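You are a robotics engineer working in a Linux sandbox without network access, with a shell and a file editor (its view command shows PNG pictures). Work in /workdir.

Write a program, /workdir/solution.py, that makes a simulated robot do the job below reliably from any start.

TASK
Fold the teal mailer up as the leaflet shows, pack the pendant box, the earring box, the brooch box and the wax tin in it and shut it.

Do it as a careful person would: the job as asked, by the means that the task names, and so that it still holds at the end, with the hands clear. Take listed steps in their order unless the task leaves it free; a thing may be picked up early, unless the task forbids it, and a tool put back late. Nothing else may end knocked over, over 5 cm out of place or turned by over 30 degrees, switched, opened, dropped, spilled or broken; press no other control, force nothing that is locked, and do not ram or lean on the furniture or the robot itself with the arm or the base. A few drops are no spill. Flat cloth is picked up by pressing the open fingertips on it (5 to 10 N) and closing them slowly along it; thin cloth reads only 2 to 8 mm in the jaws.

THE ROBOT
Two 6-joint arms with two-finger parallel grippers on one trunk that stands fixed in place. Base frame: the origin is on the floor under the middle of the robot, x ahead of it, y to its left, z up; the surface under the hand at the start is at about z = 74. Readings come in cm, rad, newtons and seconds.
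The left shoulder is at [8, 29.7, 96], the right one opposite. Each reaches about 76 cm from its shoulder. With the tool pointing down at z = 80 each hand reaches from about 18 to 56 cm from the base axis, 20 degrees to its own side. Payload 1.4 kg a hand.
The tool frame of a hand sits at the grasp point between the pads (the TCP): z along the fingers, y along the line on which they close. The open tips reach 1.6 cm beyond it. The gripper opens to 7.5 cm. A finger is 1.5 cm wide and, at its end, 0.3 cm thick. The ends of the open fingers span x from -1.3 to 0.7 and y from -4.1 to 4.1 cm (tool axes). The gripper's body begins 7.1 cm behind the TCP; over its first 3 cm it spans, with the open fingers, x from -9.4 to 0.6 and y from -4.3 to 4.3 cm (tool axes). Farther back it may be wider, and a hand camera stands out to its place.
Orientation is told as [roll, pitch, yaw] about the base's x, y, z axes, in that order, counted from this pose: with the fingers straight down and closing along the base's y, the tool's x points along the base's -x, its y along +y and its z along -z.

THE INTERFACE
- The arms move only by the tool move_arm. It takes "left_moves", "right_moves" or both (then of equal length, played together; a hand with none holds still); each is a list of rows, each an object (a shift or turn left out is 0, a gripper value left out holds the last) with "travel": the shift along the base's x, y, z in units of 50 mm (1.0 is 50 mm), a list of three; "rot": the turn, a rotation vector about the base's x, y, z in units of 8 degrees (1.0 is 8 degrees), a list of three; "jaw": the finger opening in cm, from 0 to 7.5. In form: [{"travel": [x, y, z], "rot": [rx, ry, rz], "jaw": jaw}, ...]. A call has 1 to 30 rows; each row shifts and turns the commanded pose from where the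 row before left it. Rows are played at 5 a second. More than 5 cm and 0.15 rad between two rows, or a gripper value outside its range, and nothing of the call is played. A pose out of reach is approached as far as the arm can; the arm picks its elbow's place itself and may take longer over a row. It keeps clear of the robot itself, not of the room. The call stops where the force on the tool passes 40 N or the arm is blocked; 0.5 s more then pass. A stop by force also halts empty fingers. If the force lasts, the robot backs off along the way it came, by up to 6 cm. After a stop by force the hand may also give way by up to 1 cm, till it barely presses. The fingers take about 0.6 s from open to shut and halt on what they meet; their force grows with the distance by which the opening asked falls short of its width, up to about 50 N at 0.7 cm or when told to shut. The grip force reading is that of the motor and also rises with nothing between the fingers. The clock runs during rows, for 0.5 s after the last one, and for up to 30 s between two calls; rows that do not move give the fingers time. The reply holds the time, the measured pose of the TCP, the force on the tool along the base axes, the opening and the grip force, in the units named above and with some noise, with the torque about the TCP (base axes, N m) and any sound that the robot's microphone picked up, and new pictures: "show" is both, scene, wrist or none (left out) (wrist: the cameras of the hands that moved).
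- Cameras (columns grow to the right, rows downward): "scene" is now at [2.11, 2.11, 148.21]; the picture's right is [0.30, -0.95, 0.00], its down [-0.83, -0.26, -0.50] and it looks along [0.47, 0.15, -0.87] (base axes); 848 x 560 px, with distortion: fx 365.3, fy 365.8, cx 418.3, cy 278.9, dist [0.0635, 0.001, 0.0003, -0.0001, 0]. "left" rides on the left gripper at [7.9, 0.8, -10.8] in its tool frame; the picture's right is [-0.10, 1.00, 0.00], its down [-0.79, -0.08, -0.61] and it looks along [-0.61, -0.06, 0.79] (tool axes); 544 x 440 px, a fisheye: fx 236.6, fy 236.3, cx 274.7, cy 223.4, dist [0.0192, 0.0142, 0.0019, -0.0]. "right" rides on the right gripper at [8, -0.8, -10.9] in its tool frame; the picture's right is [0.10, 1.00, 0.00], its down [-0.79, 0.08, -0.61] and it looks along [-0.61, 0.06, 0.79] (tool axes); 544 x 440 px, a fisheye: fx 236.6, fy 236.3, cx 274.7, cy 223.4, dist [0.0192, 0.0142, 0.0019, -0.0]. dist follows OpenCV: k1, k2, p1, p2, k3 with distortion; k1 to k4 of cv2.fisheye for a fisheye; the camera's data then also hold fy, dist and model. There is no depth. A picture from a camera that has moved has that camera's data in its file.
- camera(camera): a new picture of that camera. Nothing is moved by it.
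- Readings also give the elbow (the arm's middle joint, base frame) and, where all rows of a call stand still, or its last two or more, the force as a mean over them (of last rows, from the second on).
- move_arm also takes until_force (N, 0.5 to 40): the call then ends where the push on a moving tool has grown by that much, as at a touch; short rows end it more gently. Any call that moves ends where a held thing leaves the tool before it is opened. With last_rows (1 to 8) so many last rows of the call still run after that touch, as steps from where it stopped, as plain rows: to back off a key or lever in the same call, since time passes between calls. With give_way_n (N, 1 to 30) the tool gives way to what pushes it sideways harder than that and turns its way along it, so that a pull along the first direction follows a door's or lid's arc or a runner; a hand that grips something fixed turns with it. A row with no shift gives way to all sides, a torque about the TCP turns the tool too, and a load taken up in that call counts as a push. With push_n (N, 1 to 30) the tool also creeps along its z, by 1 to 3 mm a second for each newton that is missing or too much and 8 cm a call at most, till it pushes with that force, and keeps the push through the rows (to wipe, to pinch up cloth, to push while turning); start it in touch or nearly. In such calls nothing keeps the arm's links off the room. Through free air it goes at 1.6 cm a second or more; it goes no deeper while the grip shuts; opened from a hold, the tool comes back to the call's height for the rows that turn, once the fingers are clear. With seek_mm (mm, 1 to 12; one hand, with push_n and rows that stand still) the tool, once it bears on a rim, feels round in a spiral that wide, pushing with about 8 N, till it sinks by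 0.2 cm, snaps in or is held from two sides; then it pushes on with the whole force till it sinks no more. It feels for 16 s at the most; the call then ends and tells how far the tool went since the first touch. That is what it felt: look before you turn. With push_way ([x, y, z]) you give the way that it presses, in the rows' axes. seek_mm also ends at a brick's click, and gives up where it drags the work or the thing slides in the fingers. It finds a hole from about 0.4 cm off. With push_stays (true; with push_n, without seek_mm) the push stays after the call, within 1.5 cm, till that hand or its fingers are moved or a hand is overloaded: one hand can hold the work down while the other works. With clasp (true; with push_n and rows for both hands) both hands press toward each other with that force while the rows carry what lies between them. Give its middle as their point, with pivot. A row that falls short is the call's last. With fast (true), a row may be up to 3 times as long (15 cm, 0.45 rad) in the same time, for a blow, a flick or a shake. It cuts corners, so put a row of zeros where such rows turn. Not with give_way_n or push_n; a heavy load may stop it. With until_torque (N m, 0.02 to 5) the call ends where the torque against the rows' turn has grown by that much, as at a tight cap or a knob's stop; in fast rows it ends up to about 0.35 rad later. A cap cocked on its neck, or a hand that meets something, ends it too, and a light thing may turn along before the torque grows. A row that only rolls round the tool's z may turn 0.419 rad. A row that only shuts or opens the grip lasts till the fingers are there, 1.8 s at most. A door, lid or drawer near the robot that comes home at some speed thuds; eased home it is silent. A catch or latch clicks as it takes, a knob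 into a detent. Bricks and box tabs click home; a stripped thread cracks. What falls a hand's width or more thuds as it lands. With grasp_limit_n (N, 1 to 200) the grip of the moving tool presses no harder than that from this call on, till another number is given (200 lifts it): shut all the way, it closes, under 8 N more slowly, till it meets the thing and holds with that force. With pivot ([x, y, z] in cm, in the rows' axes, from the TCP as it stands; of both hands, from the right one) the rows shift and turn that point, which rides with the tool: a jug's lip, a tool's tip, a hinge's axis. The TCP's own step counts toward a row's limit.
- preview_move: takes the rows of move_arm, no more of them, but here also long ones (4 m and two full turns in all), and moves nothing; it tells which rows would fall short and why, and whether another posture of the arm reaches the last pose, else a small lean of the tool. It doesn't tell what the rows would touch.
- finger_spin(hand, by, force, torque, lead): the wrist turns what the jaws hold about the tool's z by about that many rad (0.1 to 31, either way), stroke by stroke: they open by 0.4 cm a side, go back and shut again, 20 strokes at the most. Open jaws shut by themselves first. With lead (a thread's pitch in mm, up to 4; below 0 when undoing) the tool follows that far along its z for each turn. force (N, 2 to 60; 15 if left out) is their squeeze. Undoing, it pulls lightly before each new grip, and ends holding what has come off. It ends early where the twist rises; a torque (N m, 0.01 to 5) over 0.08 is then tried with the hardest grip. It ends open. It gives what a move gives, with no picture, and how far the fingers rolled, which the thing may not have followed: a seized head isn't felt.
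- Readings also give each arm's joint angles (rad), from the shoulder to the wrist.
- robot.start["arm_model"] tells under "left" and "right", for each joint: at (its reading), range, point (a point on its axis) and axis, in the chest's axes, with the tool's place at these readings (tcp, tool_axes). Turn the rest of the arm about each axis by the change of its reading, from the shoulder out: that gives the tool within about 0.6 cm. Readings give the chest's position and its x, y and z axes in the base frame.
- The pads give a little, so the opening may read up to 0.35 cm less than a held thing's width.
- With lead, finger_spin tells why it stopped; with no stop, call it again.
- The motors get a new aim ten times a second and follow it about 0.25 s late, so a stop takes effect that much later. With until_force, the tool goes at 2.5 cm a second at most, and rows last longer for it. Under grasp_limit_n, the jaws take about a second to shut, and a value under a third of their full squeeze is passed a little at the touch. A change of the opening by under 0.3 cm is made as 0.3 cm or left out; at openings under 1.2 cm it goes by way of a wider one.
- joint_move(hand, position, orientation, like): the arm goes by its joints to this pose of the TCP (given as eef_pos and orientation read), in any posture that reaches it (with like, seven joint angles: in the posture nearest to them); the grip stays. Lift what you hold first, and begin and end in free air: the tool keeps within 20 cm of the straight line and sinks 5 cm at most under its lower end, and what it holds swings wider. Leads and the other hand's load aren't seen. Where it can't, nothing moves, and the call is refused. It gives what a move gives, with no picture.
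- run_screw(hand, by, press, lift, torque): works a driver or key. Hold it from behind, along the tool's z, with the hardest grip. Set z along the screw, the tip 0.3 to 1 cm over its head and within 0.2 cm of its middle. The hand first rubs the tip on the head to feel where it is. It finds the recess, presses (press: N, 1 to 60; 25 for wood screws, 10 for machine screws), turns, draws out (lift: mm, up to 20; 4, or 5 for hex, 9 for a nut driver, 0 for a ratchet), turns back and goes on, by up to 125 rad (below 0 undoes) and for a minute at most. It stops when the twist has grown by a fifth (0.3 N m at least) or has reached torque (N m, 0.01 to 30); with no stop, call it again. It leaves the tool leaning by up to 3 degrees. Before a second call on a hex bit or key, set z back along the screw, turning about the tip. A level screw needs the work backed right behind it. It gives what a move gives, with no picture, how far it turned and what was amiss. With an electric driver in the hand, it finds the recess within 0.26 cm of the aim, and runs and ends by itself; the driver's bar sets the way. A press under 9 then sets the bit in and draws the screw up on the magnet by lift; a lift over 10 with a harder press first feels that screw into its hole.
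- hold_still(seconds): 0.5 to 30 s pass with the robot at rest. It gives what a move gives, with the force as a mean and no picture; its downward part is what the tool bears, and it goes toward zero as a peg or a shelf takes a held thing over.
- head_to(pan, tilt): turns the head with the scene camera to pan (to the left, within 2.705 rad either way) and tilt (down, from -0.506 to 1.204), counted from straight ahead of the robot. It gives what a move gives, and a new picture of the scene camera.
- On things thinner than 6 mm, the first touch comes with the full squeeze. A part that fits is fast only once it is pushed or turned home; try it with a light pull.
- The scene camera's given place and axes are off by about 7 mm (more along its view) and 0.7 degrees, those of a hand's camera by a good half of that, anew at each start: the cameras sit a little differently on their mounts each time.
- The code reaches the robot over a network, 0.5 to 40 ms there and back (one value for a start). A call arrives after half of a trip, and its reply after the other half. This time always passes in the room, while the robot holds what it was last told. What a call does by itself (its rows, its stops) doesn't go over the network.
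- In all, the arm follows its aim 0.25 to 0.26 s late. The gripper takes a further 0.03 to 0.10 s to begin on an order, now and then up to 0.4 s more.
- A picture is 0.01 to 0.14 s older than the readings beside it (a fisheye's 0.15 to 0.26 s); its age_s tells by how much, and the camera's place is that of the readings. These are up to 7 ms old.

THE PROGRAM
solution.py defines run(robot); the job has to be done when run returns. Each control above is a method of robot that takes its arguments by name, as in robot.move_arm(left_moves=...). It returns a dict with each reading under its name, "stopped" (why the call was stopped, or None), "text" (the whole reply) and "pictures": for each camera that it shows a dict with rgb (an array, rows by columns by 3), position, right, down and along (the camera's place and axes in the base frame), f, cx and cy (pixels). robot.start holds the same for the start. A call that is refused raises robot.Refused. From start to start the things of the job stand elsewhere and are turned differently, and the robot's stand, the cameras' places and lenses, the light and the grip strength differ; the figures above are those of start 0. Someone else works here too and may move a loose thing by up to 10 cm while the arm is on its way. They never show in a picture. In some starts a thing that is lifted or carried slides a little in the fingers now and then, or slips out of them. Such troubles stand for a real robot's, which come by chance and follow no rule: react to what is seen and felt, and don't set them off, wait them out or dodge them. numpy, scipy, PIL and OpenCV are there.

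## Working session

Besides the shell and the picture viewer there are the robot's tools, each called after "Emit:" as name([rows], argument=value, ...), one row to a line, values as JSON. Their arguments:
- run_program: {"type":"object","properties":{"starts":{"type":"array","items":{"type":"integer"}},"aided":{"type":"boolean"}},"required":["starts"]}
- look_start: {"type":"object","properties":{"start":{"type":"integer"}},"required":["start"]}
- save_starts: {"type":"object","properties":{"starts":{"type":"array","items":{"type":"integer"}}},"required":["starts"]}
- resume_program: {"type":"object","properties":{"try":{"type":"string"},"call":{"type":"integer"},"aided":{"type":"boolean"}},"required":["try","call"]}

Start 0 reads:
t: 0.0
left_eef_pos: [30.32, 25.25, 99.76]
left_orientation: [-0.005, 0.0, -0.002]
left_force: [0.2, 0.8, -0.3]
left_wrist_torque: [0.01, -0.02, -0.03]
left_finger_gap: 7.51
left_gripper_force: 0.0
left_joint angles: [0.162, 0.073, 0.0, 1.681, 1.388, 1.566, 0.159]
left_elbow: [9.9, 29.38, 122.3]
right_eef_pos: [26.88, -4.93, 95.17]
right_orientation: [0.004, 0.0, 0.002]
right_force: [-0.4, 0.8, -0.2]
right_wrist_torque: [0.01, 0.02, 0.03]
right_finger_gap: 7.51
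right_gripper_force: 0.0
right_joint angles: [0.78, 0.323, 0.0, 1.56, 1.257, 1.569, 0.778]
right_elbow: [13.42, -22.69, 121.01]
chest position: [0.01, 0.01, 95.99]
chest axes: [[1.0, 0.0004, 0.0], [-0.0004, 1.0, 0.0], [0.0, 0.0, 1.0]]
head pan, tilt: [0.304, 1.052]
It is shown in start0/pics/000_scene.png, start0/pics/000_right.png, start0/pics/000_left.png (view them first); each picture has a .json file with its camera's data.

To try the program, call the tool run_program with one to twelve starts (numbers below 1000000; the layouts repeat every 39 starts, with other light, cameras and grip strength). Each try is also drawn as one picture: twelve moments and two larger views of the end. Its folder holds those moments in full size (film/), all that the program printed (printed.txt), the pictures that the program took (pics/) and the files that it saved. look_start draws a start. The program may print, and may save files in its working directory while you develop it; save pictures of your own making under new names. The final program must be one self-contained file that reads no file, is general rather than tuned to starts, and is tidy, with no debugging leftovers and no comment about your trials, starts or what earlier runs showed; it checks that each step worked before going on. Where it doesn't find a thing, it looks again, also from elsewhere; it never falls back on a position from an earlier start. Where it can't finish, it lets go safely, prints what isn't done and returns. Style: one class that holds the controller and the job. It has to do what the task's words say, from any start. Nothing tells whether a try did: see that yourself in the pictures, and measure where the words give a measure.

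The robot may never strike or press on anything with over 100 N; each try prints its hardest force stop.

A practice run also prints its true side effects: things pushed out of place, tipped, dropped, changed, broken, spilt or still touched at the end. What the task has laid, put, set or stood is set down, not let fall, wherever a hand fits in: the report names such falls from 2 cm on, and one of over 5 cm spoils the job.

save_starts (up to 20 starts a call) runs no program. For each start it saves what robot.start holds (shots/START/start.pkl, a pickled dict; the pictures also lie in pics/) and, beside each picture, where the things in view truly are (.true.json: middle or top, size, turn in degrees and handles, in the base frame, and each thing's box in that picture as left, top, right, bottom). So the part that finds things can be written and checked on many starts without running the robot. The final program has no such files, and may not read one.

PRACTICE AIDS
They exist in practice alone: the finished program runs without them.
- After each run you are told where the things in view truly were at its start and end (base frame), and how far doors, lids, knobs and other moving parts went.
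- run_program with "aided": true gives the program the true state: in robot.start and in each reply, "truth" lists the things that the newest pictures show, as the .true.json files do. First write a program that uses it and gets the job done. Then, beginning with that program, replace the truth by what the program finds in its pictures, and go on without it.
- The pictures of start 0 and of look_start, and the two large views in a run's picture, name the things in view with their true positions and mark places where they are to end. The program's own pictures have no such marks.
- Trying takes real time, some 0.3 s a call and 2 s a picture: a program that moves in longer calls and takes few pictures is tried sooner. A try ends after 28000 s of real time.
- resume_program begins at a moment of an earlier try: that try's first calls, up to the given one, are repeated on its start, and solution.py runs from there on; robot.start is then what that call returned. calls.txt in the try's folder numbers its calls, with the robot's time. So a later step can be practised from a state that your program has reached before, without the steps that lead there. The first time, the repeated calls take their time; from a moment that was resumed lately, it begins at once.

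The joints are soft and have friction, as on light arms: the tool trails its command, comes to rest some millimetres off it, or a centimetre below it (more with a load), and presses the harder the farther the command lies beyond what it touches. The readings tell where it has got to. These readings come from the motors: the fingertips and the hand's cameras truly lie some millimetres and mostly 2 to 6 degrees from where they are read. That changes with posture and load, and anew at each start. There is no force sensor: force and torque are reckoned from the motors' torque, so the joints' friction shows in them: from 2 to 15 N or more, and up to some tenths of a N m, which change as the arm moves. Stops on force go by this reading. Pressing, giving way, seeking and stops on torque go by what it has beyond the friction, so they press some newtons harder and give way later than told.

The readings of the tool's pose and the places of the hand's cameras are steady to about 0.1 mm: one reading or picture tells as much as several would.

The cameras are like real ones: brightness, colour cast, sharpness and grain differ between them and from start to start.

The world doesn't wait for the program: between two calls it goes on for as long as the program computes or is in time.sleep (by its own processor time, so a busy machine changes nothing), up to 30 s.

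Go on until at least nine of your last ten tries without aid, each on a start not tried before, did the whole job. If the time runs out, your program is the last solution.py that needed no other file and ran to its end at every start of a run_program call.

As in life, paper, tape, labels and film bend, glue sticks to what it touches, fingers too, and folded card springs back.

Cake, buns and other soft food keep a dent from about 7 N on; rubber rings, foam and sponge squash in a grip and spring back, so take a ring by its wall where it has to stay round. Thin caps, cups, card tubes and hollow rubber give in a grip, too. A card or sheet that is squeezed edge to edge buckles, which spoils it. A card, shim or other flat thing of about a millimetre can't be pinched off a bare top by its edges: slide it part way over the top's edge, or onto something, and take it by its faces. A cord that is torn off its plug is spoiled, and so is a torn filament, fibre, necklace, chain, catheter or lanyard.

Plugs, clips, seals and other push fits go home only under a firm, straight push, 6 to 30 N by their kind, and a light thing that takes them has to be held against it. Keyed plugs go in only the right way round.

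```bash
cd /workdir && ls -laR . | head -50 && cat start0/pics/*.json
```

```text
.:
total 16
drwxr-xr-x  4 agent agent 4096 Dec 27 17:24 .
drwxr-xr-x 22 root  root  4096 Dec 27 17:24 ..
drwxr-xr-x  2 agent agent 4096 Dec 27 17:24 pics
drwxr-xr-x  3 agent agent 4096 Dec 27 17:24 start0

./pics:
total 8
drwxr-xr-x 2 agent agent 4096 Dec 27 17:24 .
drwxr-xr-x 4 agent agent 4096 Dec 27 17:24 ..

./start0:
total 12
drwxr-xr-x 3 agent agent 4096 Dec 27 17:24 .
drwxr-xr-x 4 agent agent 4096 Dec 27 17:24 ..
drwxr-xr-x 2 agent agent 4096 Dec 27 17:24 pics

./start0/pics:
total 1212
drwxr-xr-x 2 agent agent   4096 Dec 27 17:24 .
drwxr-xr-x 3 agent agent   4096 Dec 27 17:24 ..
-rw-r--r-- 1 agent agent    268 Jan  1  1970 000_left.json
-rw-r--r-- 1 agent agent 289022 Jan  1  1970 000_left.png
-rw-r--r-- 1 agent agent    268 Jan  1  1970 000_right.json
-rw-r--r-- 1 agent agent 269605 Jan  1  1970 000_right.png
-rw-r--r-- 1 agent agent    270 Jan  1  1970 000_scene.json
-rw-r--r-- 1 agent agent 655820 Jan  1  1970 000_scene.png
{"position": [22.4, 26.2, 110.58], "right": [0.1012, 0.9949, -0.0042], "down": [0.7867, -0.0775, 0.6125], "along": [0.6089, -0.0653, -0.7905], "f": 236.6, "cx": 274.7, "cy": 223.4, "fy": 236.3, "dist": [0.0192, 0.0142, 0.0019, -0.0], "model": "fisheye", "age_s": 0.22}{"position": [18.93, -5.72, 106.07], "right": [-0.0987, 0.9951, 0.0041], "down": [0.787, 0.0755, 0.6124], "along": [0.6091, 0.0637, -0.7905], "f": 236.6, "cx": 274.7, "cy": 223.4, "fy": 236.3, "dist": [0.0192, 0.0142, 0.0019, -0.0], "model": "fisheye", "age_s": 0.211}{"position": [2.11, 2.11, 148.21], "right": [0.3001, -0.9539, 0.0], "down": [-0.8288, -0.2607, -0.4952], "along": [0.4724, 0.1486, -0.8688], "f": 365.3, "cx": 418.3, "cy": 278.9, "fy": 365.8, "dist": [0.0635, 0.001, 0.0003, -0.0001,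 0], "model": "radial", "age_s": 0.05}
```

View /workdir/start0/pics/000_scene.png

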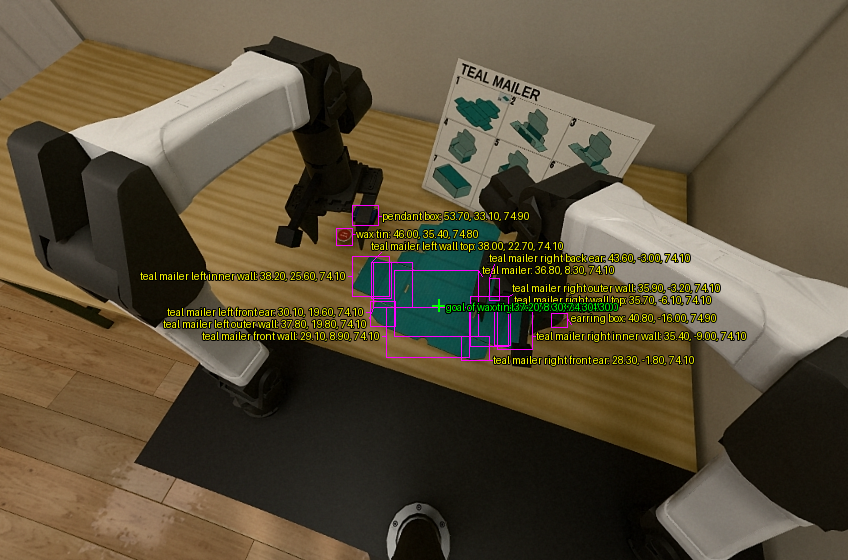

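View /workdir/start0/pics/000_right.png

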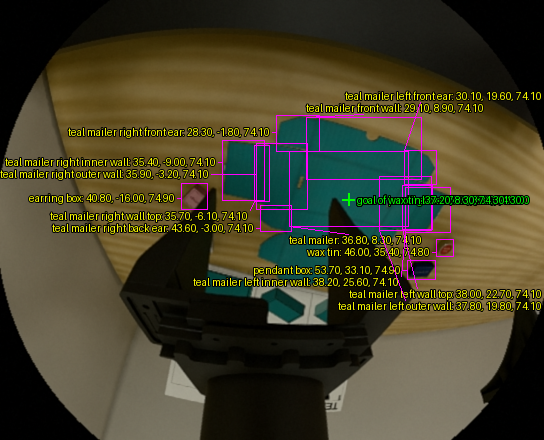

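View /workdir/start0/pics/000_left.png

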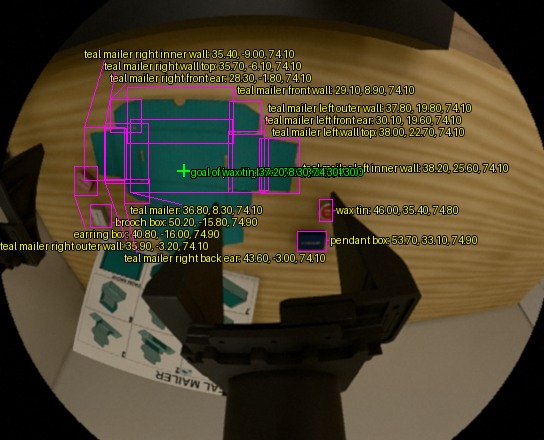

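Emit:
save_starts(starts=[0,1,2,3,4,5,6,7,8,9,10,11,12,13,14,15,16,17,18,19])

```text
shots/0: start.pkl, pics/000_scene.true.json, pics/000_right.true.json, pics/000_left.true.json
shots/1: start.pkl, pics/000_scene.true.json, pics/000_right.true.json, pics/000_left.true.json
shots/2: start.pkl, pics/000_scene.true.json, pics/000_right.true.json, pics/000_left.true.json
shots/3: start.pkl, pics/000_scene.true.json, pics/000_right.true.json, pics/000_left.true.json
shots/4: start.pkl, pics/000_scene.true.json, pics/000_right.true.json, pics/000_left.true.json
shots/5: start.pkl, pics/000_scene.true.json, pics/000_right.true.json, pics/000_left.true.json
shots/6: start.pkl, pics/000_scene.true.json, pics/000_right.true.json, pics/000_left.true.json
shots/7: start.pkl, pics/000_scene.true.json, pics/000_right.true.json, pics/000_left.true.json
shots/8: start.pkl, pics/000_scene.true.json, pics/000_right.true.json, pics/000_left.true.json
shots/9: start.pkl, pics/000_scene.true.json, pics/000_right.true.json, pics/000_left.true.json
shots/10: start.pkl, pics/000_scene.true.json, pics/000_right.true.json, pics/000_left.true.json
shots/11: start.pkl, pics/000_scene.true.json, pics/000_right.true.json, pics/000_left.true.json
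shots/12: start.pkl, pics/000_scene.true.json, pics/000_right.true.json, pics/000_left.true.json
shots/13: start.pkl, pics/000_scene.true.json, pics/000_right.true.json, pics/000_left.true.json
shots/14: start.pkl, pics/000_scene.true.json, pics/000_right.true.json, pics/000_left.true.json
shots/15: start.pkl, pics/000_scene.true.json, pics/000_right.true.json, pics/000_left.true.json
shots/16: start.pkl, pics/000_scene.true.json, pics/000_right.true.json, pics/000_left.true.json
shots/17: start.pkl, pics/000_scene.true.json, pics/000_right.true.json, pics/000_left.true.json
shots/18: start.pkl, pics/000_scene.true.json, pics/000_right.true.json, pics/000_left.true.json
shots/19: start.pkl, pics/000_scene.true.json, pics/000_right.true.json, pics/000_left.true.json
```

```bash
cd /workdir && ls -R shots | head -40; nproc; free -g; python3 -c "import cv2, numpy, scipy; print(cv2.__version__, numpy.__version__, scipy.__version__)"; pip list 2>/dev/null
```

```text
shots:
0
1
10
11
12
13
14
15
16
17
18
19
2
3
4
5
6
7
8
9

shots/0:
pics
start.pkl

shots/0/pics:
000_left.json
000_left.png
000_left.true.json
000_right.json
000_right.png
000_right.true.json
000_scene.json
000_scene.png
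000_scene.true.json

shots/1:
pics
start.pkl
2
               total        used        free      shared  buff/cache   available
Mem:               3           0           3           0           0           3
Swap:              0           0           0
4.12.0 2.3.5 1.16.1
```

```bash
cd /workdir && python3 -c "
import json,pickle
for c in ['scene','left','right']:
    d=json.load(open(f'shots/0/pics/000_{c}.true.json'))
    print(c, type(d))
    for x in (d if isinstance(d,list) else d.items()): print('  ',x)
s=pickle.load(open('shots/0/start.pkl','rb'))
for k,v in s.items():
    if k!='pictures': print(k,':',v)
print({k:(v if k!='rgb' else v.shape) for k,v in s['pictures']['scene'].items()})
"; python3 -m pip list 2>/dev/null; python3 -c "import matplotlib; print(matplotlib.__version__)"; python3 --version
```

```text
scene <class 'dict'>
   ('time_s', 0.0)
   ('things', [{'name': 'teal mailer', 'centre': [36.8, 8.3, 74.1], 'size': [17.6, 10.3, 0.3], 'yaw': -95.0, 'tilt': 0, 'foot_top_z': [74.0, 74.3], 'box': [394, 270, 478, 336]}, {'name': 'pendant box', 'centre': [53.7, 33.1, 74.9], 'size': [5.6, 4.0, 1.8], 'yaw': 94.0, 'tilt': 0, 'foot_top_z': [74.0, 75.8], 'box': [352, 205, 378, 225]}, {'name': 'teal mailer inside', 'top': [37.2, 8.3, 74.3], 'size': [13.2, 7.6], 'yaw': -95.0}, {'name': 'earring box', 'centre': [40.8, -16.0, 74.9], 'size': [4.0, 3.6, 1.8], 'yaw': -132.0, 'tilt': 0, 'foot_top_z': [74.0, 75.8], 'box': [551, 313, 567, 327]}, {'name': 'brooch box', 'centre': [50.2, -15.8, 74.9], 'size': [4.8, 3.6, 1.8], 'yaw': 177.0, 'tilt': 0, 'foot_top_z': [74.0, 75.8]}, {'name': 'wax tin', 'centre': [46.0, 35.4, 74.8], 'size': [3.8, 3.8, 1.7], 'yaw': 90.0, 'tilt': 0, 'foot_top_z': [74.0, 75.7], 'box': [336, 228, 352, 245]}, {'name': 'teal mailer right front ear', 'centre':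 [28.3, -1.8, 74.1], 'handles': [[28.6, -3.5, 74.1]], 'moves': 'turns', 'axis': [-1.0, 0.08, 0.0], 'pivot': [28.3, 0.5, 74.1], 'now': -0.0, 'shut_open': [90.0, 0.0], 'box': [461, 336, 489, 360]}, {'name': 'teal mailer right wall top', 'centre': [35.7, -6.1, 74.1], 'moves': 'turns', 'axis': [-1.0, 0.08, 0.0], 'pivot': [35.7, -5.8, 74.1], 'now': -0.0, 'shut_open': [90.0, 0.0], 'box': [494, 305, 510, 345]}, {'name': 'teal mailer right outer wall', 'centre': [35.9, -3.2, 74.1], 'moves': 'turns', 'axis': [-1.0, 0.08, 0.0], 'pivot': [36.1, -0.5, 74.1], 'now': -0.0, 'shut_open': [90.0, 0.0], 'box': [470, 296, 508, 346]}, {'name': 'teal mailer right inner wall', 'centre': [35.4, -9.0, 74.1], 'handles': [[35.3, -10.9, 74.1]], 'moves': 'turns', 'axis': [-1.0, 0.08, 0.0], 'pivot': [35.6, -6.5, 74.1], 'now': -0.0, 'shut_open': [90.0, 0.0], 'box': [497, 306, 532, 349]}, {'name': 'teal mailer front wall', 'centre': [29.1, 8.9, 74.1], 'moves': 'turns', 'axis': [0.08, 1.0, 0.0], 'pivot': [31.7, 8.7, 74.1], 'now': 0.0, 'shut_open': [90.0, 0.0], 'box': [386, 307, 469, 357]}, {'name': 'teal mailer left front ear', 'centre': [30.1, 19.6, 74.1], 'handles': [[30.6, 21.3, 74.1]], 'moves': 'turns', 'axis': [1.0, -0.08, 0.0], 'pivot': [29.7, 17.4, 74.1], 'now': -0.0, 'shut_open': [90.0, 0.0], 'box': [370, 301, 395, 326]}, {'name': 'teal mailer right back ear', 'centre': [43.6, -3.0, 74.1], 'handles': [[43.1, -4.7, 74.1]], 'moves': 'turns', 'axis': [-1.0, 0.08, 0.0], 'pivot': [44.0, -0.8, 74.1], 'now': 0.0, 'shut_open': [90.0, 0.0], 'box': [489, 278, 499, 300]}, {'name': 'teal mailer left inner wall', 'centre': [38.2, 25.6, 74.1], 'handles': [[38.4, 27.5, 74.1]], 'moves': 'turns', 'axis': [1.0, -0.08, 0.0], 'pivot': [38.0, 23.1, 74.1], 'now': -0.0, 'shut_open': [90.0, 0.0], 'box': [352, 256, 389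, 296]}, {'name': 'teal mailer left wall top', 'centre': [38.0, 22.7, 74.1], 'moves': 'turns', 'axis': [1.0, -0.08, 0.0], 'pivot': [38.0, 22.4, 74.1], 'now': -0.0, 'shut_open': [90.0, 0.0], 'box': [371, 262, 391, 298]}, {'name': 'teal mailer left outer wall', 'centre': [37.8, 19.8, 74.1], 'moves': 'turns', 'axis': [1.0, -0.08, 0.0], 'pivot': [37.5, 17.1, 74.1], 'now': -0.0, 'shut_open': [90.0, 0.0], 'box': [373, 262, 412, 307]}])
left <class 'dict'>
   ('time_s', 0.0)
   ('things', [{'name': 'teal mailer', 'centre': [36.8, 8.3, 74.1], 'size': [17.6, 10.3, 0.3], 'yaw': -95.0, 'tilt': 0, 'foot_top_z': [74.0, 74.3], 'box': [130, 119, 232, 192]}, {'name': 'pendant box', 'centre': [53.7, 33.1, 74.9], 'size': [5.6, 4.0, 1.8], 'yaw': 94.0, 'tilt': 0, 'foot_top_z': [74.0, 75.8], 'box': [297, 231, 326, 251]}, {'name': 'teal mailer inside', 'top': [37.2, 8.3, 74.3], 'size': [13.2, 7.6], 'yaw': -95.0}, {'name': 'earring box', 'centre': [40.8, -16.0, 74.9], 'size': [4.0, 3.6, 1.8], 'yaw': -132.0, 'tilt': 0, 'foot_top_z': [74.0, 75.8], 'box': [74, 166, 97, 195]}, {'name': 'brooch box', 'centre': [50.2, -15.8, 74.9], 'size': [4.8, 3.6, 1.8], 'yaw': 177.0, 'tilt': 0, 'foot_top_z': [74.0, 75.8], 'box': [90, 204, 111, 227]}, {'name': 'wax tin', 'centre': [46.0, 35.4, 74.8], 'size': [3.8, 3.8, 1.7], 'yaw': 90.0, 'tilt': 0, 'foot_top_z': [74.0, 75.7], 'box': [319, 199, 332, 221]}, {'name': 'teal mailer right front ear', 'centre': [28.3, -1.8, 74.1], 'handles': [[28.6, -3.5, 74.1]], 'moves': 'turns', 'axis': [-1.0, 0.08, 0.0], 'pivot': [28.3, 0.5, 74.1], 'now': -0.0, 'shut_open': [90.0, 0.0], 'box': [110, 99, 141, 132]}, {'name': 'teal mailer right wall top', 'centre': [35.7, -6.1, 74.1], 'moves': 'turns', 'axis': [-1.0, 0.08, 0.0], 'pivot': [35.7, -5.8, 74.1], 'now': -0.0, 'shut_open': [90.0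, 0.0], 'box': [104, 128, 126, 179]}, {'name': 'teal mailer right outer wall', 'centre': [35.9, -3.2, 74.1], 'moves': 'turns', 'axis': [-1.0, 0.08, 0.0], 'pivot': [36.1, -0.5, 74.1], 'now': -0.0, 'shut_open': [90.0, 0.0], 'box': [105, 123, 148, 183]}, {'name': 'teal mailer right inner wall', 'centre': [35.4, -9.0, 74.1], 'handles': [[35.3, -10.9, 74.1]], 'moves': 'turns', 'axis': [-1.0, 0.08, 0.0], 'pivot': [35.6, -6.5, 74.1], 'now': -0.0, 'shut_open': [90.0, 0.0], 'box': [84, 127, 124, 180]}, {'name': 'teal mailer front wall', 'centre': [29.1, 8.9, 74.1], 'moves': 'turns', 'axis': [0.08, 1.0, 0.0], 'pivot': [31.7, 8.7, 74.1], 'now': 0.0, 'shut_open': [90.0, 0.0], 'box': [127, 87, 233, 143]}, {'name': 'teal mailer left front ear', 'centre': [30.1, 19.6, 74.1], 'handles': [[30.6, 21.3, 74.1]], 'moves': 'turns', 'axis': [1.0, -0.08, 0.0], 'pivot': [29.7, 17.4, 74.1], 'now': -0.0, 'shut_open': [90.0, 0.0], 'box': [229, 101, 261, 134]}, {'name': 'teal mailer right back ear', 'centre': [43.6, -3.0, 74.1], 'handles': [[43.1, -4.7, 74.1]], 'moves': 'turns', 'axis': [-1.0, 0.08, 0.0], 'pivot': [44.0, -0.8, 74.1], 'now': 0.0, 'shut_open': [90.0, 0.0], 'box': [124, 179, 149, 203]}, {'name': 'teal mailer left inner wall', 'centre': [38.2, 25.6, 74.1], 'handles': [[38.4, 27.5, 74.1]], 'moves': 'turns', 'axis': [1.0, -0.08, 0.0], 'pivot': [38.0, 23.1, 74.1], 'now': -0.0, 'shut_open': [90.0, 0.0], 'box': [261, 138, 299, 193]}, {'name': 'teal mailer left wall top', 'centre': [38.0, 22.7, 74.1], 'moves': 'turns', 'axis': [1.0, -0.08, 0.0], 'pivot': [38.0, 22.4, 74.1], 'now': -0.0, 'shut_open': [90.0, 0.0], 'box': [259, 138, 268, 190]}, {'name': 'teal mailer left outer wall', 'centre': [37.8, 19.8, 74.1], 'moves': 'turns', 'axis': [1.0, -0.08, 0.0], 'pivot': [37.5, 17.1, 74.1], 'now': -0.0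, 'shut_open': [90.0, 0.0], 'box': [228, 131, 264, 192]}])
right <class 'dict'>
   ('time_s', 0.0)
   ('things', [{'name': 'teal mailer', 'centre': [36.8, 8.3, 74.1], 'size': [17.6, 10.3, 0.3], 'yaw': -95.0, 'tilt': 0, 'foot_top_z': [74.0, 74.3], 'box': [289, 151, 408, 226]}, {'name': 'pendant box', 'centre': [53.7, 33.1, 74.9], 'size': [5.6, 4.0, 1.8], 'yaw': 94.0, 'tilt': 0, 'foot_top_z': [74.0, 75.8], 'box': [407, 260, 435, 279]}, {'name': 'teal mailer inside', 'top': [37.2, 8.3, 74.3], 'size': [13.2, 7.6], 'yaw': -95.0}, {'name': 'earring box', 'centre': [40.8, -16.0, 74.9], 'size': [4.0, 3.6, 1.8], 'yaw': -132.0, 'tilt': 0, 'foot_top_z': [74.0, 75.8], 'box': [181, 183, 207, 209]}, {'name': 'brooch box', 'centre': [50.2, -15.8, 74.9], 'size': [4.8, 3.6, 1.8], 'yaw': 177.0, 'tilt': 0, 'foot_top_z': [74.0, 75.8]}, {'name': 'wax tin', 'centre': [46.0, 35.4, 74.8], 'size': [3.8, 3.8, 1.7], 'yaw': 90.0, 'tilt': 0, 'foot_top_z': [74.0, 75.7], 'box': [436, 239, 453, 256]}, {'name': 'teal mailer right front ear', 'centre': [28.3, -1.8, 74.1], 'handles': [[28.6, -3.5, 74.1]], 'moves': 'turns', 'axis': [-1.0, 0.08, 0.0], 'pivot': [28.3, 0.5, 74.1], 'now': -0.0, 'shut_open': [90.0, 0.0], 'box': [276, 115, 319, 151]}, {'name': 'teal mailer right wall top', 'centre': [35.7, -6.1, 74.1], 'moves': 'turns', 'axis': [-1.0, 0.08, 0.0], 'pivot': [35.7, -5.8, 74.1], 'now': -0.0, 'shut_open': [90.0, 0.0], 'box': [254, 145, 269, 201]}, {'name': 'teal mailer right outer wall', 'centre': [35.9, -3.2, 74.1], 'moves': 'turns', 'axis': [-1.0, 0.08, 0.0], 'pivot': [36.1, -0.5, 74.1], 'now': -0.0, 'shut_open': [90.0, 0.0], 'box': [256, 143, 307, 209]}, {'name': 'teal mailer right inner wall', 'centre': [35.4, -9.0, 74.1], 'handles': [[35.3, -10.9, 74.1]], 'moves': 'turns', 'axis': [-1.0, 0.08, 0.0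], 'pivot': [35.6, -6.5, 74.1], 'now': -0.0, 'shut_open': [90.0, 0.0], 'box': [222, 140, 264, 200]}, {'name': 'teal mailer front wall', 'centre': [29.1, 8.9, 74.1], 'moves': 'turns', 'axis': [0.08, 1.0, 0.0], 'pivot': [31.7, 8.7, 74.1], 'now': 0.0, 'shut_open': [90.0, 0.0], 'box': [306, 117, 421, 179]}, {'name': 'teal mailer left front ear', 'centre': [30.1, 19.6, 74.1], 'handles': [[30.6, 21.3, 74.1]], 'moves': 'turns', 'axis': [1.0, -0.08, 0.0], 'pivot': [29.7, 17.4, 74.1], 'now': -0.0, 'shut_open': [90.0, 0.0], 'box': [404, 150, 436, 184]}, {'name': 'teal mailer right back ear', 'centre': [43.6, -3.0, 74.1], 'handles': [[43.1, -4.7, 74.1]], 'moves': 'turns', 'axis': [-1.0, 0.08, 0.0], 'pivot': [44.0, -0.8, 74.1], 'now': 0.0, 'shut_open': [90.0, 0.0], 'box': [260, 205, 291, 231]}, {'name': 'teal mailer left inner wall', 'centre': [38.2, 25.6, 74.1], 'handles': [[38.4, 27.5, 74.1]], 'moves': 'turns', 'axis': [1.0, -0.08, 0.0], 'pivot': [38.0, 23.1, 74.1], 'now': -0.0, 'shut_open': [90.0, 0.0], 'box': [405, 187, 450, 232]}, {'name': 'teal mailer left wall top', 'centre': [38.0, 22.7, 74.1], 'moves': 'turns', 'axis': [1.0, -0.08, 0.0], 'pivot': [38.0, 22.4, 74.1], 'now': -0.0, 'shut_open': [90.0, 0.0], 'box': [402, 185, 432, 229]}, {'name': 'teal mailer left outer wall', 'centre': [37.8, 19.8, 74.1], 'moves': 'turns', 'axis': [1.0, -0.08, 0.0], 'pivot': [37.5, 17.1, 74.1], 'now': -0.0, 'shut_open': [90.0, 0.0], 'box': [379, 176, 431, 230]}])
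stopped : None
text : t: 0.0
left_eef_pos: [30.32, 25.25, 99.76]
left_orientation: [-0.005, 0.0, -0.002]
left_force: [0.2, 0.8, -0.3]
left_wrist_torque: [0.01, -0.02, -0.03]
left_finger_gap: 7.51
left_gripper_force: 0.0
left_joint angles: [0.162, 0.073, 0.0, 1.681, 1.388, 1.566, 0.159]
left_elbow: [9.9, 29.38, 122.3]
right_eef_pos: [26.88, -4.93, 95.17]
right_orientation: [0.004, 0.0, 0.002]
right_force: [-0.4, 0.8, -0.2]
right_wrist_torque: [0.01, 0.02, 0.03]
right_finger_gap: 7.51
right_gripper_force: 0.0
right_joint angles: [0.78, 0.323, 0.0, 1.56, 1.257, 1.569, 0.778]
right_elbow: [13.42, -22.69, 121.01]
chest position: [0.01, 0.01, 95.99]
chest axes: [[1.0, 0.0004, 0.0], [-0.0004, 1.0, 0.0], [0.0, 0.0, 1.0]]
head pan, tilt: [0.304, 1.052]
t : 0.0
left_eef_pos : [30.32, 25.25, 99.76]
left_orientation : [-0.005, 0.0, -0.002]
left_force : [0.2, 0.8, -0.3]
left_wrist_torque : [0.01, -0.02, -0.03]
left_finger_gap : 7.51
left_gripper_force : 0.0
left_joint angles : [0.162, 0.073, 0.0, 1.681, 1.388, 1.566, 0.159]
left_elbow : [9.9, 29.38, 122.3]
right_eef_pos : [26.88, -4.93, 95.17]
right_orientation : [0.004, 0.0, 0.002]
right_force : [-0.4, 0.8, -0.2]
right_wrist_torque : [0.01, 0.02, 0.03]
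right_finger_gap : 7.51
right_gripper_force : 0.0
right_joint angles : [0.78, 0.323, 0.0, 1.56, 1.257, 1.569, 0.778]
right_elbow : [13.42, -22.69, 121.01]
chest position : [0.01, 0.01, 95.99]
chest axes : [[1.0, 0.0004, 0.0], [-0.0004, 1.0, 0.0], [0.0, 0.0, 1.0]]
head pan, tilt : [0.304, 1.052]
arm_model : {'left': {'at': [0.16214, 0.07295, 0.0, 1.68058, 1.38754, 1.56556, 0.15935], 'range': [[-2.58309, 3.01942], [-1.53589, 2.05949], [0.0, 0.0], [0.03491, 3.05433], [-1.53589, 1.53589], [0.03491, 3.10669], [-2.05949, 2.05949]], 'point': [[6.0, 30.0, -4.09], [7.97, 29.67, 0.0], [7.97, 29.67, 0.0], [9.87, 29.36, 26.33], [34.73, 25.3, 27.78], [38.63, 24.66, 20.38], [34.73, 25.28, 16.85]], 'axis': [[0.0, 0.0, -1.0], [0.1614, 0.9869, 0.0], [0.0, 0.0, 0.0], [0.1614, 0.9869, 0.0], [0.1614, 0.9869, 0.0], [0.9869, -0.1614, 0.0004], [0.0004, 0.0052, 1.0]], 'slides': [False, False, False, False, False, False, False], 'tcp': [30.32, 25.23, 3.75], 'tool_axes': [[-1.0, 0.0027, 0.0004], [0.0027, 1.0, -0.0052], [-0.0004, -0.0052, -1.0]]}, 'right': {'at': [0.78016, 0.32358, 0.0, 1.56032, 1.25594, 1.56818, 0.77824], 'range': [[-2.58309, 3.01942], [-1.53589, 2.05949], [0.0, 0.0], [0.03491, 3.05433], [-1.53589, 1.53589], [0.03491, 3.10669], [-2.05949, 2.05949]], 'point': [[6.0, -30.0, -4.09], [7.42, -28.59, 0.0], [7.42, -28.59, 0.0], [13.39, -22.69, 25.03], [31.27, -4.99, 23.19], [34.09, -2.2, 15.8], [31.28, -4.97, 12.26]], 'axis': [[0.0, 0.0, 1.0], [-0.7034, 0.7108, 0.0], [0.0, 0.0, 0.0], [-0.7034, 0.7108, 0.0], [-0.7034, 0.7108, 0.0], [-0.7108, -0.7034, -0.0018], [-0.0005, 0.0031, -1.0]], 'slides': [False, False, False, False, False, False, False], 'tcp': [26.87, -4.94, -0.84], 'tool_axes': [[-1.0, -0.002, 0.0005], [-0.002, 1.0, 0.0031], [-0.0005, 0.0031, -1.0]]}}
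{'position': array([  2.11,   2.11, 148.21]), 'right': array([ 0.3001, -0.9539,  0.    ]), 'down': array([-0.8288, -0.2607, -0.4952]), 'along': array([ 0.4724,  0.1486, -0.8688]), 'f': 365.3, 'cx': 418.3, 'cy': 278.9, 'fy': 365.8, 'dist': array([ 0.0635,  0.001 ,  0.0003, -0.0001,  0.    ]), 'model': 'radial', 'age_s': 0.05, 'rgb': (560, 848, 3)}
Python 3.13.15Traceback (most recent call last):
  File "<string>", line 1, in <module>
    import matplotlib; print(matplotlib.__version__)
    ^^^^^^^^^^^^^^^^^
ModuleNotFoundError: No module named 'matplotlib'
```

View /workdir/shots/0/pics/000_scene.png

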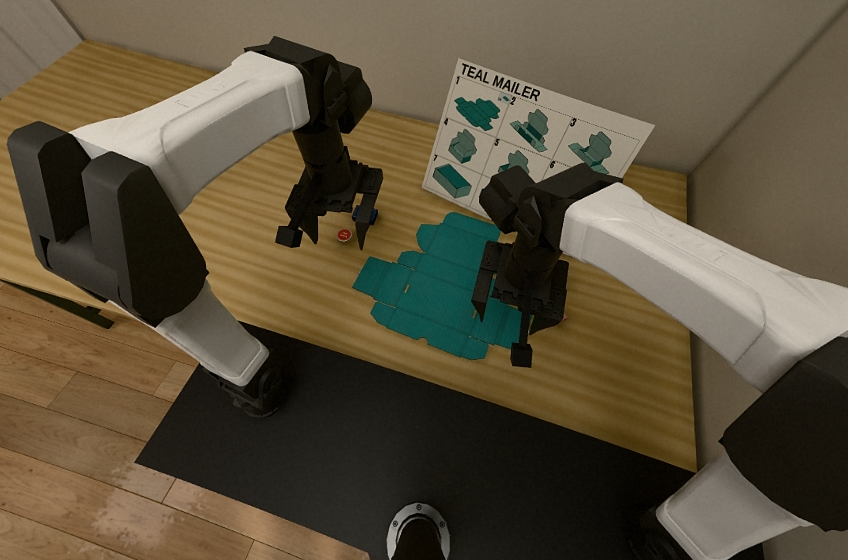

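Emit:
save_starts(starts=[20,21,22,23,24,25,26,27,28,29,30,31,32,33,34,35,36,37,38])

```text
shots/20: start.pkl, pics/000_scene.true.json, pics/000_right.true.json, pics/000_left.true.json
shots/21: start.pkl, pics/000_scene.true.json, pics/000_right.true.json, pics/000_left.true.json
shots/22: start.pkl, pics/000_scene.true.json, pics/000_right.true.json, pics/000_left.true.json
shots/23: start.pkl, pics/000_scene.true.json, pics/000_right.true.json, pics/000_left.true.json
shots/24: start.pkl, pics/000_scene.true.json, pics/000_right.true.json, pics/000_left.true.json
shots/25: start.pkl, pics/000_scene.true.json, pics/000_right.true.json, pics/000_left.true.json
shots/26: start.pkl, pics/000_scene.true.json, pics/000_right.true.json, pics/000_left.true.json
shots/27: start.pkl, pics/000_scene.true.json, pics/000_right.true.json, pics/000_left.true.json
shots/28: start.pkl, pics/000_scene.true.json, pics/000_right.true.json, pics/000_left.true.json
shots/29: start.pkl, pics/000_scene.true.json, pics/000_right.true.json, pics/000_left.true.json
shots/30: start.pkl, pics/000_scene.true.json, pics/000_right.true.json, pics/000_left.true.json
shots/31: start.pkl, pics/000_scene.true.json, pics/000_right.true.json, pics/000_left.true.json
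shots/32: start.pkl, pics/000_scene.true.json, pics/000_right.true.json, pics/000_left.true.json
shots/33: start.pkl, pics/000_scene.true.json, pics/000_right.true.json, pics/000_left.true.json
shots/34: start.pkl, pics/000_scene.true.json, pics/000_right.true.json, pics/000_left.true.json
shots/35: start.pkl, pics/000_scene.true.json, pics/000_right.true.json, pics/000_left.true.json
shots/36: start.pkl, pics/000_scene.true.json, pics/000_right.true.json, pics/000_left.true.json
shots/37: start.pkl, pics/000_scene.true.json, pics/000_right.true.json, pics/000_left.true.json
shots/38: start.pkl, pics/000_scene.true.json, pics/000_right.true.json, pics/000_left.true.json
```

```bash
cd /workdir && python3 -c "
import json,pickle
for s in range(39):
    T={}
    for c in ['scene','left','right']:
        d=json.load(open(f'shots/{s}/pics/000_{c}.true.json'))
        for x in d['things']: T[x['name']]=x
    st=pickle.load(open(f'shots/{s}/start.pkl','rb'))
    m=T.get('teal mailer')
    print(s, m['centre'],m['size'],m['yaw'], T['teal mailer inside']['size'], '|', ' '.join(f\"{n[:4]}:{x['centre'][:2]}{x['size']}{x['yaw']:.0f}\" for n,x in sorted(T.items()) if 'mailer' not in n), st['chest position'], st['left_eef_pos'], st['right_eef_pos'])
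"
python3 -c "
from PIL import Image
for k in range(3):
    W=Image.new('RGB',(424*4,280*4))
    for i in range(13):
        s=k*13+i
        W.paste(Image.open(f'/workdir/shots/{s}/pics/000_scene.png').resize((424,280)),((i%4)*424,(i//4)*280))
    W.save(f'/tmp/m{k}.png')
"
```

```text
0 [36.8, 8.3, 74.1] [17.6, 10.3, 0.3] -95.0 [13.2, 7.6] | broo:[50.2, -15.8][4.8, 3.6, 1.8]177 earr:[40.8, -16.0][4.0, 3.6, 1.8]-132 pend:[53.7, 33.1][5.6, 4.0, 1.8]94 wax :[46.0, 35.4][3.8, 3.8, 1.7]90 [0.01, 0.01, 95.99] [30.32, 25.25, 99.76] [26.88, -4.93, 95.17]
1 [37.6, 3.3, 74.1] [17.6, 10.3, 0.3] -102.0 [13.2, 7.6] | broo:[60.6, -19.2][4.8, 3.6, 1.8]78 earr:[47.9, -14.1][4.0, 3.6, 1.8]-72 pend:[67.6, 23.7][5.6, 4.0, 1.8]-159 wax :[53.5, 31.0][3.8, 3.8, 1.7]-30 [0.01, 0.02, 96.0] [30.64, 54.92, 95.27] [31.46, -10.86, 97.76]
2 [47.1, -5.0, 74.1] [17.6, 10.3, 0.3] -100.0 [13.2, 7.6] | broo:[64.7, -31.8][4.8, 3.6, 1.8]67 earr:[69.6, -22.3][4.0, 3.6, 1.8]92 pend:[48.3, 19.0][5.6, 4.0, 1.8]3 wax :[69.1, 11.8][3.8, 3.8, 1.7]-89 [0.02, -0.01, 95.99] [34.8, 49.85, 95.19] [28.35, -17.69, 101.23]
3 [46.1, -7.0, 74.1] [17.6, 10.3, 0.3] -59.0 [13.2, 7.6] | broo:[31.5, -16.3][4.8, 3.6, 1.8]74 earr:[65.6, -14.4][4.0, 3.6, 1.8]60 pend:[46.8, 26.8][5.6, 4.0, 1.8]158 wax :[63.1, 26.6][3.8, 3.8, 1.7]10 [0.0, -0.0, 95.99] [26.09, 46.51, 98.8] [31.21, -11.79, 98.08]
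4 [49.4, -5.5, 74.1] [17.6, 10.3, 0.3] -91.0 [13.2, 7.6] | broo:[45.2, -30.4][4.8, 3.6, 1.8]-18 earr:[68.7, -24.7][4.0, 3.6, 1.8]102 pend:[57.4, 17.2][5.6, 4.0, 1.8]-144 wax :[72.1, 9.7][3.8, 3.8, 1.7]-78 [-0.01, 0.01, 96.01] [27.87, 44.04, 95.09] [34.52, -19.19, 95.18]
5 [44.4, -5.1, 74.1] [17.6, 10.3, 0.3] -74.0 [13.2, 7.6] | broo:[54.9, -29.5][4.8, 3.6, 1.8]-48 earr:[66.7, -18.6][4.0, 3.6, 1.8]-125 pend:[61.9, 18.3][5.6, 4.0, 1.8]-109 wax :[42.9, 25.8][3.8, 3.8, 1.7]-141 [0.01, -0.01, 96.01] [31.83, 10.28, 98.13] [31.23, -11.7, 95.18]
6 [34.9, 6.6, 74.1] [17.6, 10.3, 0.3] -104.0 [13.2, 7.6] | broo:[52.4, -24.3][4.8, 3.6, 1.8]-41 earr:[32.4, -19.0][4.0, 3.6, 1.8]42 pend:[57.7, 17.2][5.6, 4.0, 1.8]18 wax :[29.8, 30.6][3.8, 3.8, 1.7]-33 [-0.0, 0.02, 96.0] [34.48, 19.27, 95.2] [30.95, -12.51, 95.22]
7 [45.8, -8.0, 74.1] [17.6, 10.3, 0.3] -113.0 [13.2, 7.6] | broo:[60.3, -31.4][4.8, 3.6, 1.8]-124 earr:[45.2, -32.5][4.0, 3.6, 1.8]153 pend:[44.7, 17.2][5.6, 4.0, 1.8]3 wax :[57.2, 19.5][3.8, 3.8, 1.7]149 [0.01, 0.0, 96.0] [35.81, 48.47, 95.08] [31.65, -23.64, 95.15]
8 [29.8, 1.1, 74.1] [17.6, 10.3, 0.3] -126.0 [13.2, 7.6] | broo:[35.7, -31.8][4.8, 3.6, 1.8]101 earr:[48.2, -23.7][4.0, 3.6, 1.8]-55 pend:[50.1, 24.3][5.6, 4.0, 1.8]38 wax :[53.9, 13.6][3.8, 3.8, 1.7]103 [0.01, 0.02, 95.99] [26.95, 45.32, 97.68] [31.36, -11.56, 95.21]
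9 [47.1, -8.4, 74.1] [17.6, 10.3, 0.3] -73.0 [13.2, 7.6] | broo:[71.8, -18.6][4.8, 3.6, 1.8]141 earr:[65.8, -26.2][4.0, 3.6, 1.8]30 pend:[64.8, 30.3][5.6, 4.0, 1.8]-77 wax :[68.2, 13.2][3.8, 3.8, 1.7]110 [0.0, -0.01, 96.0] [31.06, 12.25, 98.1] [35.91, -22.48, 95.14]
10 [33.6, 9.9, 74.1] [17.6, 10.3, 0.3] 158.0 [13.2, 7.6] | broo:[48.8, -12.9][4.8, 3.6, 1.8]111 earr:[46.3, -23.8][4.0, 3.6, 1.8]99 pend:[53.7, 29.0][5.6, 4.0, 1.8]-126 wax :[44.8, 27.1][3.8, 3.8, 1.7]160 [-0.0, -0.0, 96.01] [29.45, 15.73, 99.89] [26.07, -8.06, 100.84]
11 [38.4, -10.7, 74.1] [17.6, 10.3, 0.3] -108.0 [13.2, 7.6] | broo:[49.5, -39.3][4.8, 3.6, 1.8]173 earr:[55.5, -31.0][4.0, 3.6, 1.8]-159 pend:[40.9, 20.8][5.6, 4.0, 1.8]-50 wax :[58.7, 16.6][3.8, 3.8, 1.7]-41 [-0.02, -0.0, 96.0] [32.1, 9.32, 95.18] [33.27, -21.27, 98.39]
12 [41.9, 5.9, 74.1] [17.6, 10.3, 0.3] -84.0 [13.2, 7.6] | broo:[71.7, 18.8][4.8, 3.6, 1.8]63 earr:[56.3, -16.1][4.0, 3.6, 1.8]162 pend:[35.6, 30.5][5.6, 4.0, 1.8]-111 wax :[48.8, 29.2][3.8, 3.8, 1.7]85 [0.01, -0.01, 95.99] [30.71, 25.09, 98.02] [32.5, -8.21, 95.28]
13 [41.5, -19.7, 74.1] [17.6, 10.3, 0.3] -92.0 [13.2, 7.6] | broo:[61.3, -41.0][4.8, 3.6, 1.8]-88 earr:[55.8, -37.3][4.0, 3.6, 1.8]83 pend:[54.9, 13.6][5.6, 4.0, 1.8]2 wax :[52.5, 2.1][3.8, 3.8, 1.7]-57 [0.01, -0.01, 96.0] [30.23, 38.71, 94.98] [34.57, -25.83, 95.19]
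14 [34.8, 2.5, 74.1] [17.6, 10.3, 0.3] -80.0 [13.2, 7.6] | broo:[46.9, -18.5][4.8, 3.6, 1.8]-90 earr:[37.7, -24.8][4.0, 3.6, 1.8]-14 pend:[47.1, 28.3][5.6, 4.0, 1.8]131 wax :[55.0, 23.7][3.8, 3.8, 1.7]-82 [0.01, -0.02, 95.99] [37.24, 20.4, 95.2] [31.29, -11.74, 98.68]
15 [30.8, -2.0, 74.1] [17.6, 10.3, 0.3] -82.0 [13.2, 7.6] | broo:[55.3, -11.0][4.8, 3.6, 1.8]-93 earr:[64.4, -26.7][4.0, 3.6, 1.8]-37 pend:[39.5, 24.4][5.6, 4.0, 1.8]-26 wax :[47.3, 21.4][3.8, 3.8, 1.7]23 [-0.0, 0.01, 95.99] [29.35, 16.06, 100.24] [36.05, -16.22, 95.19]
16 [39.5, -14.7, 74.1] [17.6, 10.3, 0.3] -102.0 [13.2, 7.6] | broo:[53.3, -41.4][4.8, 3.6, 1.8]95 earr:[56.0, -33.9][4.0, 3.6, 1.8]-128 pend:[50.4, 12.4][5.6, 4.0, 1.8]-29 wax :[55.1, 22.8][3.8, 3.8, 1.7]141 [0.0, -0.01, 95.99] [37.42, 45.13, 95.0] [33.1, -21.68, 97.24]
17 [28.9, 11.1, 74.1] [17.6, 10.3, 0.3] -119.0 [13.2, 7.6] | broo:[32.9, -21.6][4.8, 3.6, 1.8]106 earr:[42.9, -29.2][4.0, 3.6, 1.8]-37 pend:[22.5, 32.1][5.6, 4.0, 1.8]115 wax :[29.9, 33.5][3.8, 3.8, 1.7]-177 [-0.0, 0.01, 95.99] [33.92, 28.77, 97.82] [26.99, -3.78, 99.69]
18 [44.3, -3.0, 74.1] [17.6, 10.3, 0.3] -78.0 [13.2, 7.6] | broo:[72.5, -34.2][4.8, 3.6, 1.8]2 earr:[69.6, -16.2][4.0, 3.6, 1.8]-169 pend:[49.3, 19.7][5.6, 4.0, 1.8]70 wax :[65.4, 15.3][3.8, 3.8, 1.7]79 [-0.03, 0.0, 96.01] [26.93, 44.79, 98.65] [29.06, -16.43, 101.74]
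19 [46.2, 3.2, 74.1] [17.6, 10.3, 0.3] -65.0 [13.2, 7.6] | broo:[61.1, -23.5][4.8, 3.6, 1.8]-170 earr:[51.5, -26.8][4.0, 3.6, 1.8]140 pend:[50.7, 24.5][5.6, 4.0, 1.8]-162 wax :[59.7, 30.5][3.8, 3.8, 1.7]99 [0.01, 0.01, 96.01] [25.47, 47.13, 100.33] [30.97, -12.5, 95.21]
20 [37.1, -6.4, 74.1] [17.6, 10.3, 0.3] -100.0 [13.2, 7.6] | broo:[46.4, -37.9][4.8, 3.6, 1.8]-95 earr:[53.0, -32.7][4.0, 3.6, 1.8]78 pend:[47.5, 18.0][5.6, 4.0, 1.8]100 wax :[54.7, 19.5][3.8, 3.8, 1.7]1 [-0.0, 0.01, 96.02] [36.3, 47.88, 94.9] [35.08, -18.05, 95.19]
21 [45.2, 6.9, 74.1] [17.6, 10.3, 0.3] -126.0 [13.2, 7.6] | broo:[42.6, -25.7][4.8, 3.6, 1.8]96 earr:[48.8, -18.7][4.0, 3.6, 1.8]-97 pend:[38.2, 22.6][5.6, 4.0, 1.8]39 wax :[44.8, 32.5][3.8, 3.8, 1.7]-37 [-0.0, 0.0, 96.01] [33.72, 20.71, 95.14] [32.11, -8.86, 95.23]
22 [30.1, -8.2, 74.1] [17.6, 10.3, 0.3] -119.0 [13.2, 7.6] | broo:[46.1, -34.0][4.8, 3.6, 1.8]160 earr:[30.3, -30.0][4.0, 3.6, 1.8]-106 pend:[59.4, 13.1][5.6, 4.0, 1.8]-78 wax :[45.9, 13.2][3.8, 3.8, 1.7]-96 [-0.01, 0.01, 96.01] [29.16, 41.32, 97.33] [29.82, -25.88, 95.14]
23 [34.3, -7.9, 74.1] [17.6, 10.3, 0.3] -63.0 [13.2, 7.6] | broo:[35.8, -34.6][4.8, 3.6, 1.8]-32 earr:[50.2, -28.3][4.0, 3.6, 1.8]-82 pend:[52.7, 18.6][5.6, 4.0, 1.8]149 wax :[40.1, 14.9][3.8, 3.8, 1.7]71 [0.0, 0.01, 95.99] [28.82, 42.38, 95.05] [37.67, -24.4, 95.21]
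24 [35.1, 5.5, 74.1] [17.6, 10.3, 0.3] -96.0 [13.2, 7.6] | broo:[57.3, -12.4][4.8, 3.6, 1.8]22 earr:[44.7, -25.2][4.0, 3.6, 1.8]145 pend:[50.3, 32.9][5.6, 4.0, 1.8]136 wax :[60.9, 15.7][3.8, 3.8, 1.7]94 [-0.02, 0.01, 95.99] [33.03, 21.7, 95.16] [30.6, -13.2, 100.81]
25 [48.5, -7.5, 74.1] [17.6, 10.3, 0.3] -120.0 [13.2, 7.6] | broo:[65.1, -35.3][4.8, 3.6, 1.8]82 earr:[53.0, -31.8][4.0, 3.6, 1.8]4 pend:[40.8, 12.9][5.6, 4.0, 1.8]-33 wax :[63.5, 15.2][3.8, 3.8, 1.7]-159 [-0.0, 0.01, 96.01] [35.93, 47.61, 95.05] [34.3, -24.82, 100.65]
26 [40.5, 7.9, 74.1] [17.6, 10.3, 0.3] -104.0 [13.2, 7.6] | broo:[63.6, -20.0][4.8, 3.6, 1.8]-76 earr:[50.2, -14.7][4.0, 3.6, 1.8]-137 pend:[36.1, 34.3][5.6, 4.0, 1.8]-174 wax :[59.7, 30.4][3.8, 3.8, 1.7]120 [0.02, -0.01, 96.01] [34.19, 19.56, 97.73] [32.4, -8.22, 95.31]
27 [35.7, 1.6, 74.1] [17.6, 10.3, 0.3] -91.0 [13.2, 7.6] | broo:[43.5, -26.0][4.8, 3.6, 1.8]130 earr:[64.5, -20.0][4.0, 3.6, 1.8]28 pend:[44.7, 25.6][5.6, 4.0, 1.8]85 wax :[60.0, 13.1][3.8, 3.8, 1.7]13 [-0.0, 0.01, 95.99] [31.64, 10.5, 95.2] [35.12, -18.04, 95.18]
28 [26.0, 4.6, 74.1] [17.6, 10.3, 0.3] -92.0 [13.2, 7.6] | broo:[51.6, -12.8][4.8, 3.6, 1.8]180 earr:[36.0, -12.8][4.0, 3.6, 1.8]173 pend:[51.9, 24.5][5.6, 4.0, 1.8]-114 wax :[42.4, 34.8][3.8, 3.8, 1.7]-137 [-0.02, -0.0, 96.01] [22.89, 49.55, 101.7] [26.2, -7.66, 101.84]
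29 [47.6, -3.8, 74.1] [17.6, 10.3, 0.3] 153.0 [13.2, 7.6] | broo:[58.4, -26.7][4.8, 3.6, 1.8]-151 earr:[47.1, -34.8][4.0, 3.6, 1.8]102 pend:[39.8, 19.0][5.6, 4.0, 1.8]129 wax :[62.2, 14.4][3.8, 3.8, 1.7]-52 [-0.0, 0.01, 95.98] [32.51, 7.38, 95.28] [34.08, -19.95, 95.26]
30 [44.3, -7.5, 74.1] [17.6, 10.3, 0.3] -57.0 [13.2, 7.6] | broo:[46.5, -41.3][4.8, 3.6, 1.8]-98 earr:[55.4, -32.3][4.0, 3.6, 1.8]157 pend:[31.6, 15.9][5.6, 4.0, 1.8]152 wax :[41.0, 16.2][3.8, 3.8, 1.7]-54 [-0.0, 0.0, 95.99] [26.79, 5.38, 95.19] [33.15, -21.48, 95.19]
31 [38.7, 1.7, 74.1] [17.6, 10.3, 0.3] -93.0 [13.2, 7.6] | broo:[49.9, -19.5][4.8, 3.6, 1.8]-39 earr:[53.0, -28.5][4.0, 3.6, 1.8]136 pend:[30.4, 21.9][5.6, 4.0, 1.8]33 wax :[50.6, 27.4][3.8, 3.8, 1.7]120 [-0.03, -0.02, 95.99] [31.62, 11.25, 98.68] [30.52, -13.57, 98.65]
32 [35.3, 8.8, 74.1] [17.6, 10.3, 0.3] -117.0 [13.2, 7.6] | broo:[39.2, -19.9][4.8, 3.6, 1.8]76 earr:[47.7, -18.9][4.0, 3.6, 1.8]81 pend:[27.6, 31.5][5.6, 4.0, 1.8]-25 wax :[55.4, 19.8][3.8, 3.8, 1.7]99 [-0.01, 0.02, 96.0] [32.61, 22.34, 100.43] [32.39, -8.08, 95.19]
33 [42.1, 2.7, 74.1] [17.6, 10.3, 0.3] -84.0 [13.2, 7.6] | broo:[55.1, -24.2][4.8, 3.6, 1.8]57 earr:[59.0, -16.9][4.0, 3.6, 1.8]-66 pend:[45.8, 27.1][5.6, 4.0, 1.8]-30 wax :[47.3, 19.7][3.8, 3.8, 1.7]-55 [0.02, 0.0, 95.99] [25.4, 47.03, 100.47] [31.93, -9.77, 97.46]
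34 [51.0, -19.0, 74.1] [17.6, 10.3, 0.3] 46.0 [13.2, 7.6] | broo:[73.9, -16.8][4.8, 3.6, 1.8]121 earr:[69.3, -38.7][4.0, 3.6, 1.8]33 pend:[58.0, 4.2][5.6, 4.0, 1.8]-121 wax :[45.9, 11.7][3.8, 3.8, 1.7]162 [-0.0, -0.0, 96.0] [29.4, 41.15, 97.29] [32.9, -21.83, 95.27]
35 [35.2, 3.8, 74.1] [17.6, 10.3, 0.3] -108.0 [13.2, 7.6] | broo:[47.5, -21.9][4.8, 3.6, 1.8]139 earr:[34.7, -21.3][4.0, 3.6, 1.8]-48 pend:[49.5, 28.7][5.6, 4.0, 1.8]18 wax :[51.8, 20.8][3.8, 3.8, 1.7]22 [0.0, 0.0, 96.0] [31.42, 54.29, 95.22] [32.11, -9.42, 95.17]
36 [39.6, 10.5, 74.1] [17.6, 10.3, 0.3] -80.0 [13.2, 7.6] | broo:[52.2, -14.5][4.8, 3.6, 1.8]133 earr:[43.0, -25.5][4.0, 3.6, 1.8]-35 pend:[53.0, 35.5][5.6, 4.0, 1.8]25 wax :[47.5, 26.2][3.8, 3.8, 1.7]-59 [-0.0, 0.0, 95.99] [29.62, 15.4, 102.09] [26.6, -6.27, 99.02]
37 [45.2, -6.9, 74.1] [17.6, 10.3, 0.3] -86.0 [13.2, 7.6] | broo:[52.9, -34.9][4.8, 3.6, 1.8]22 earr:[58.7, -24.8][4.0, 3.6, 1.8]-165 pend:[57.3, 14.4][5.6, 4.0, 1.8]-49 wax :[72.7, 15.1][3.8, 3.8, 1.7]-33 [0.01, -0.01, 95.99] [28.08, 43.32, 99.76] [35.12, -18.14, 95.19]
38 [44.2, -2.7, 74.1] [17.6, 10.3, 0.3] 12.0 [13.2, 7.6] | broo:[47.7, -27.2][4.8, 3.6, 1.8]-112 earr:[31.6, -19.0][4.0, 3.6, 1.8]-125 pend:[39.7, 29.5][5.6, 4.0, 1.8]-30 wax :[51.2, 27.8][3.8, 3.8, 1.7]-132 [0.0, 0.02, 95.99] [30.49, 13.76, 97.67] [30.18, -14.27, 97.47]
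```

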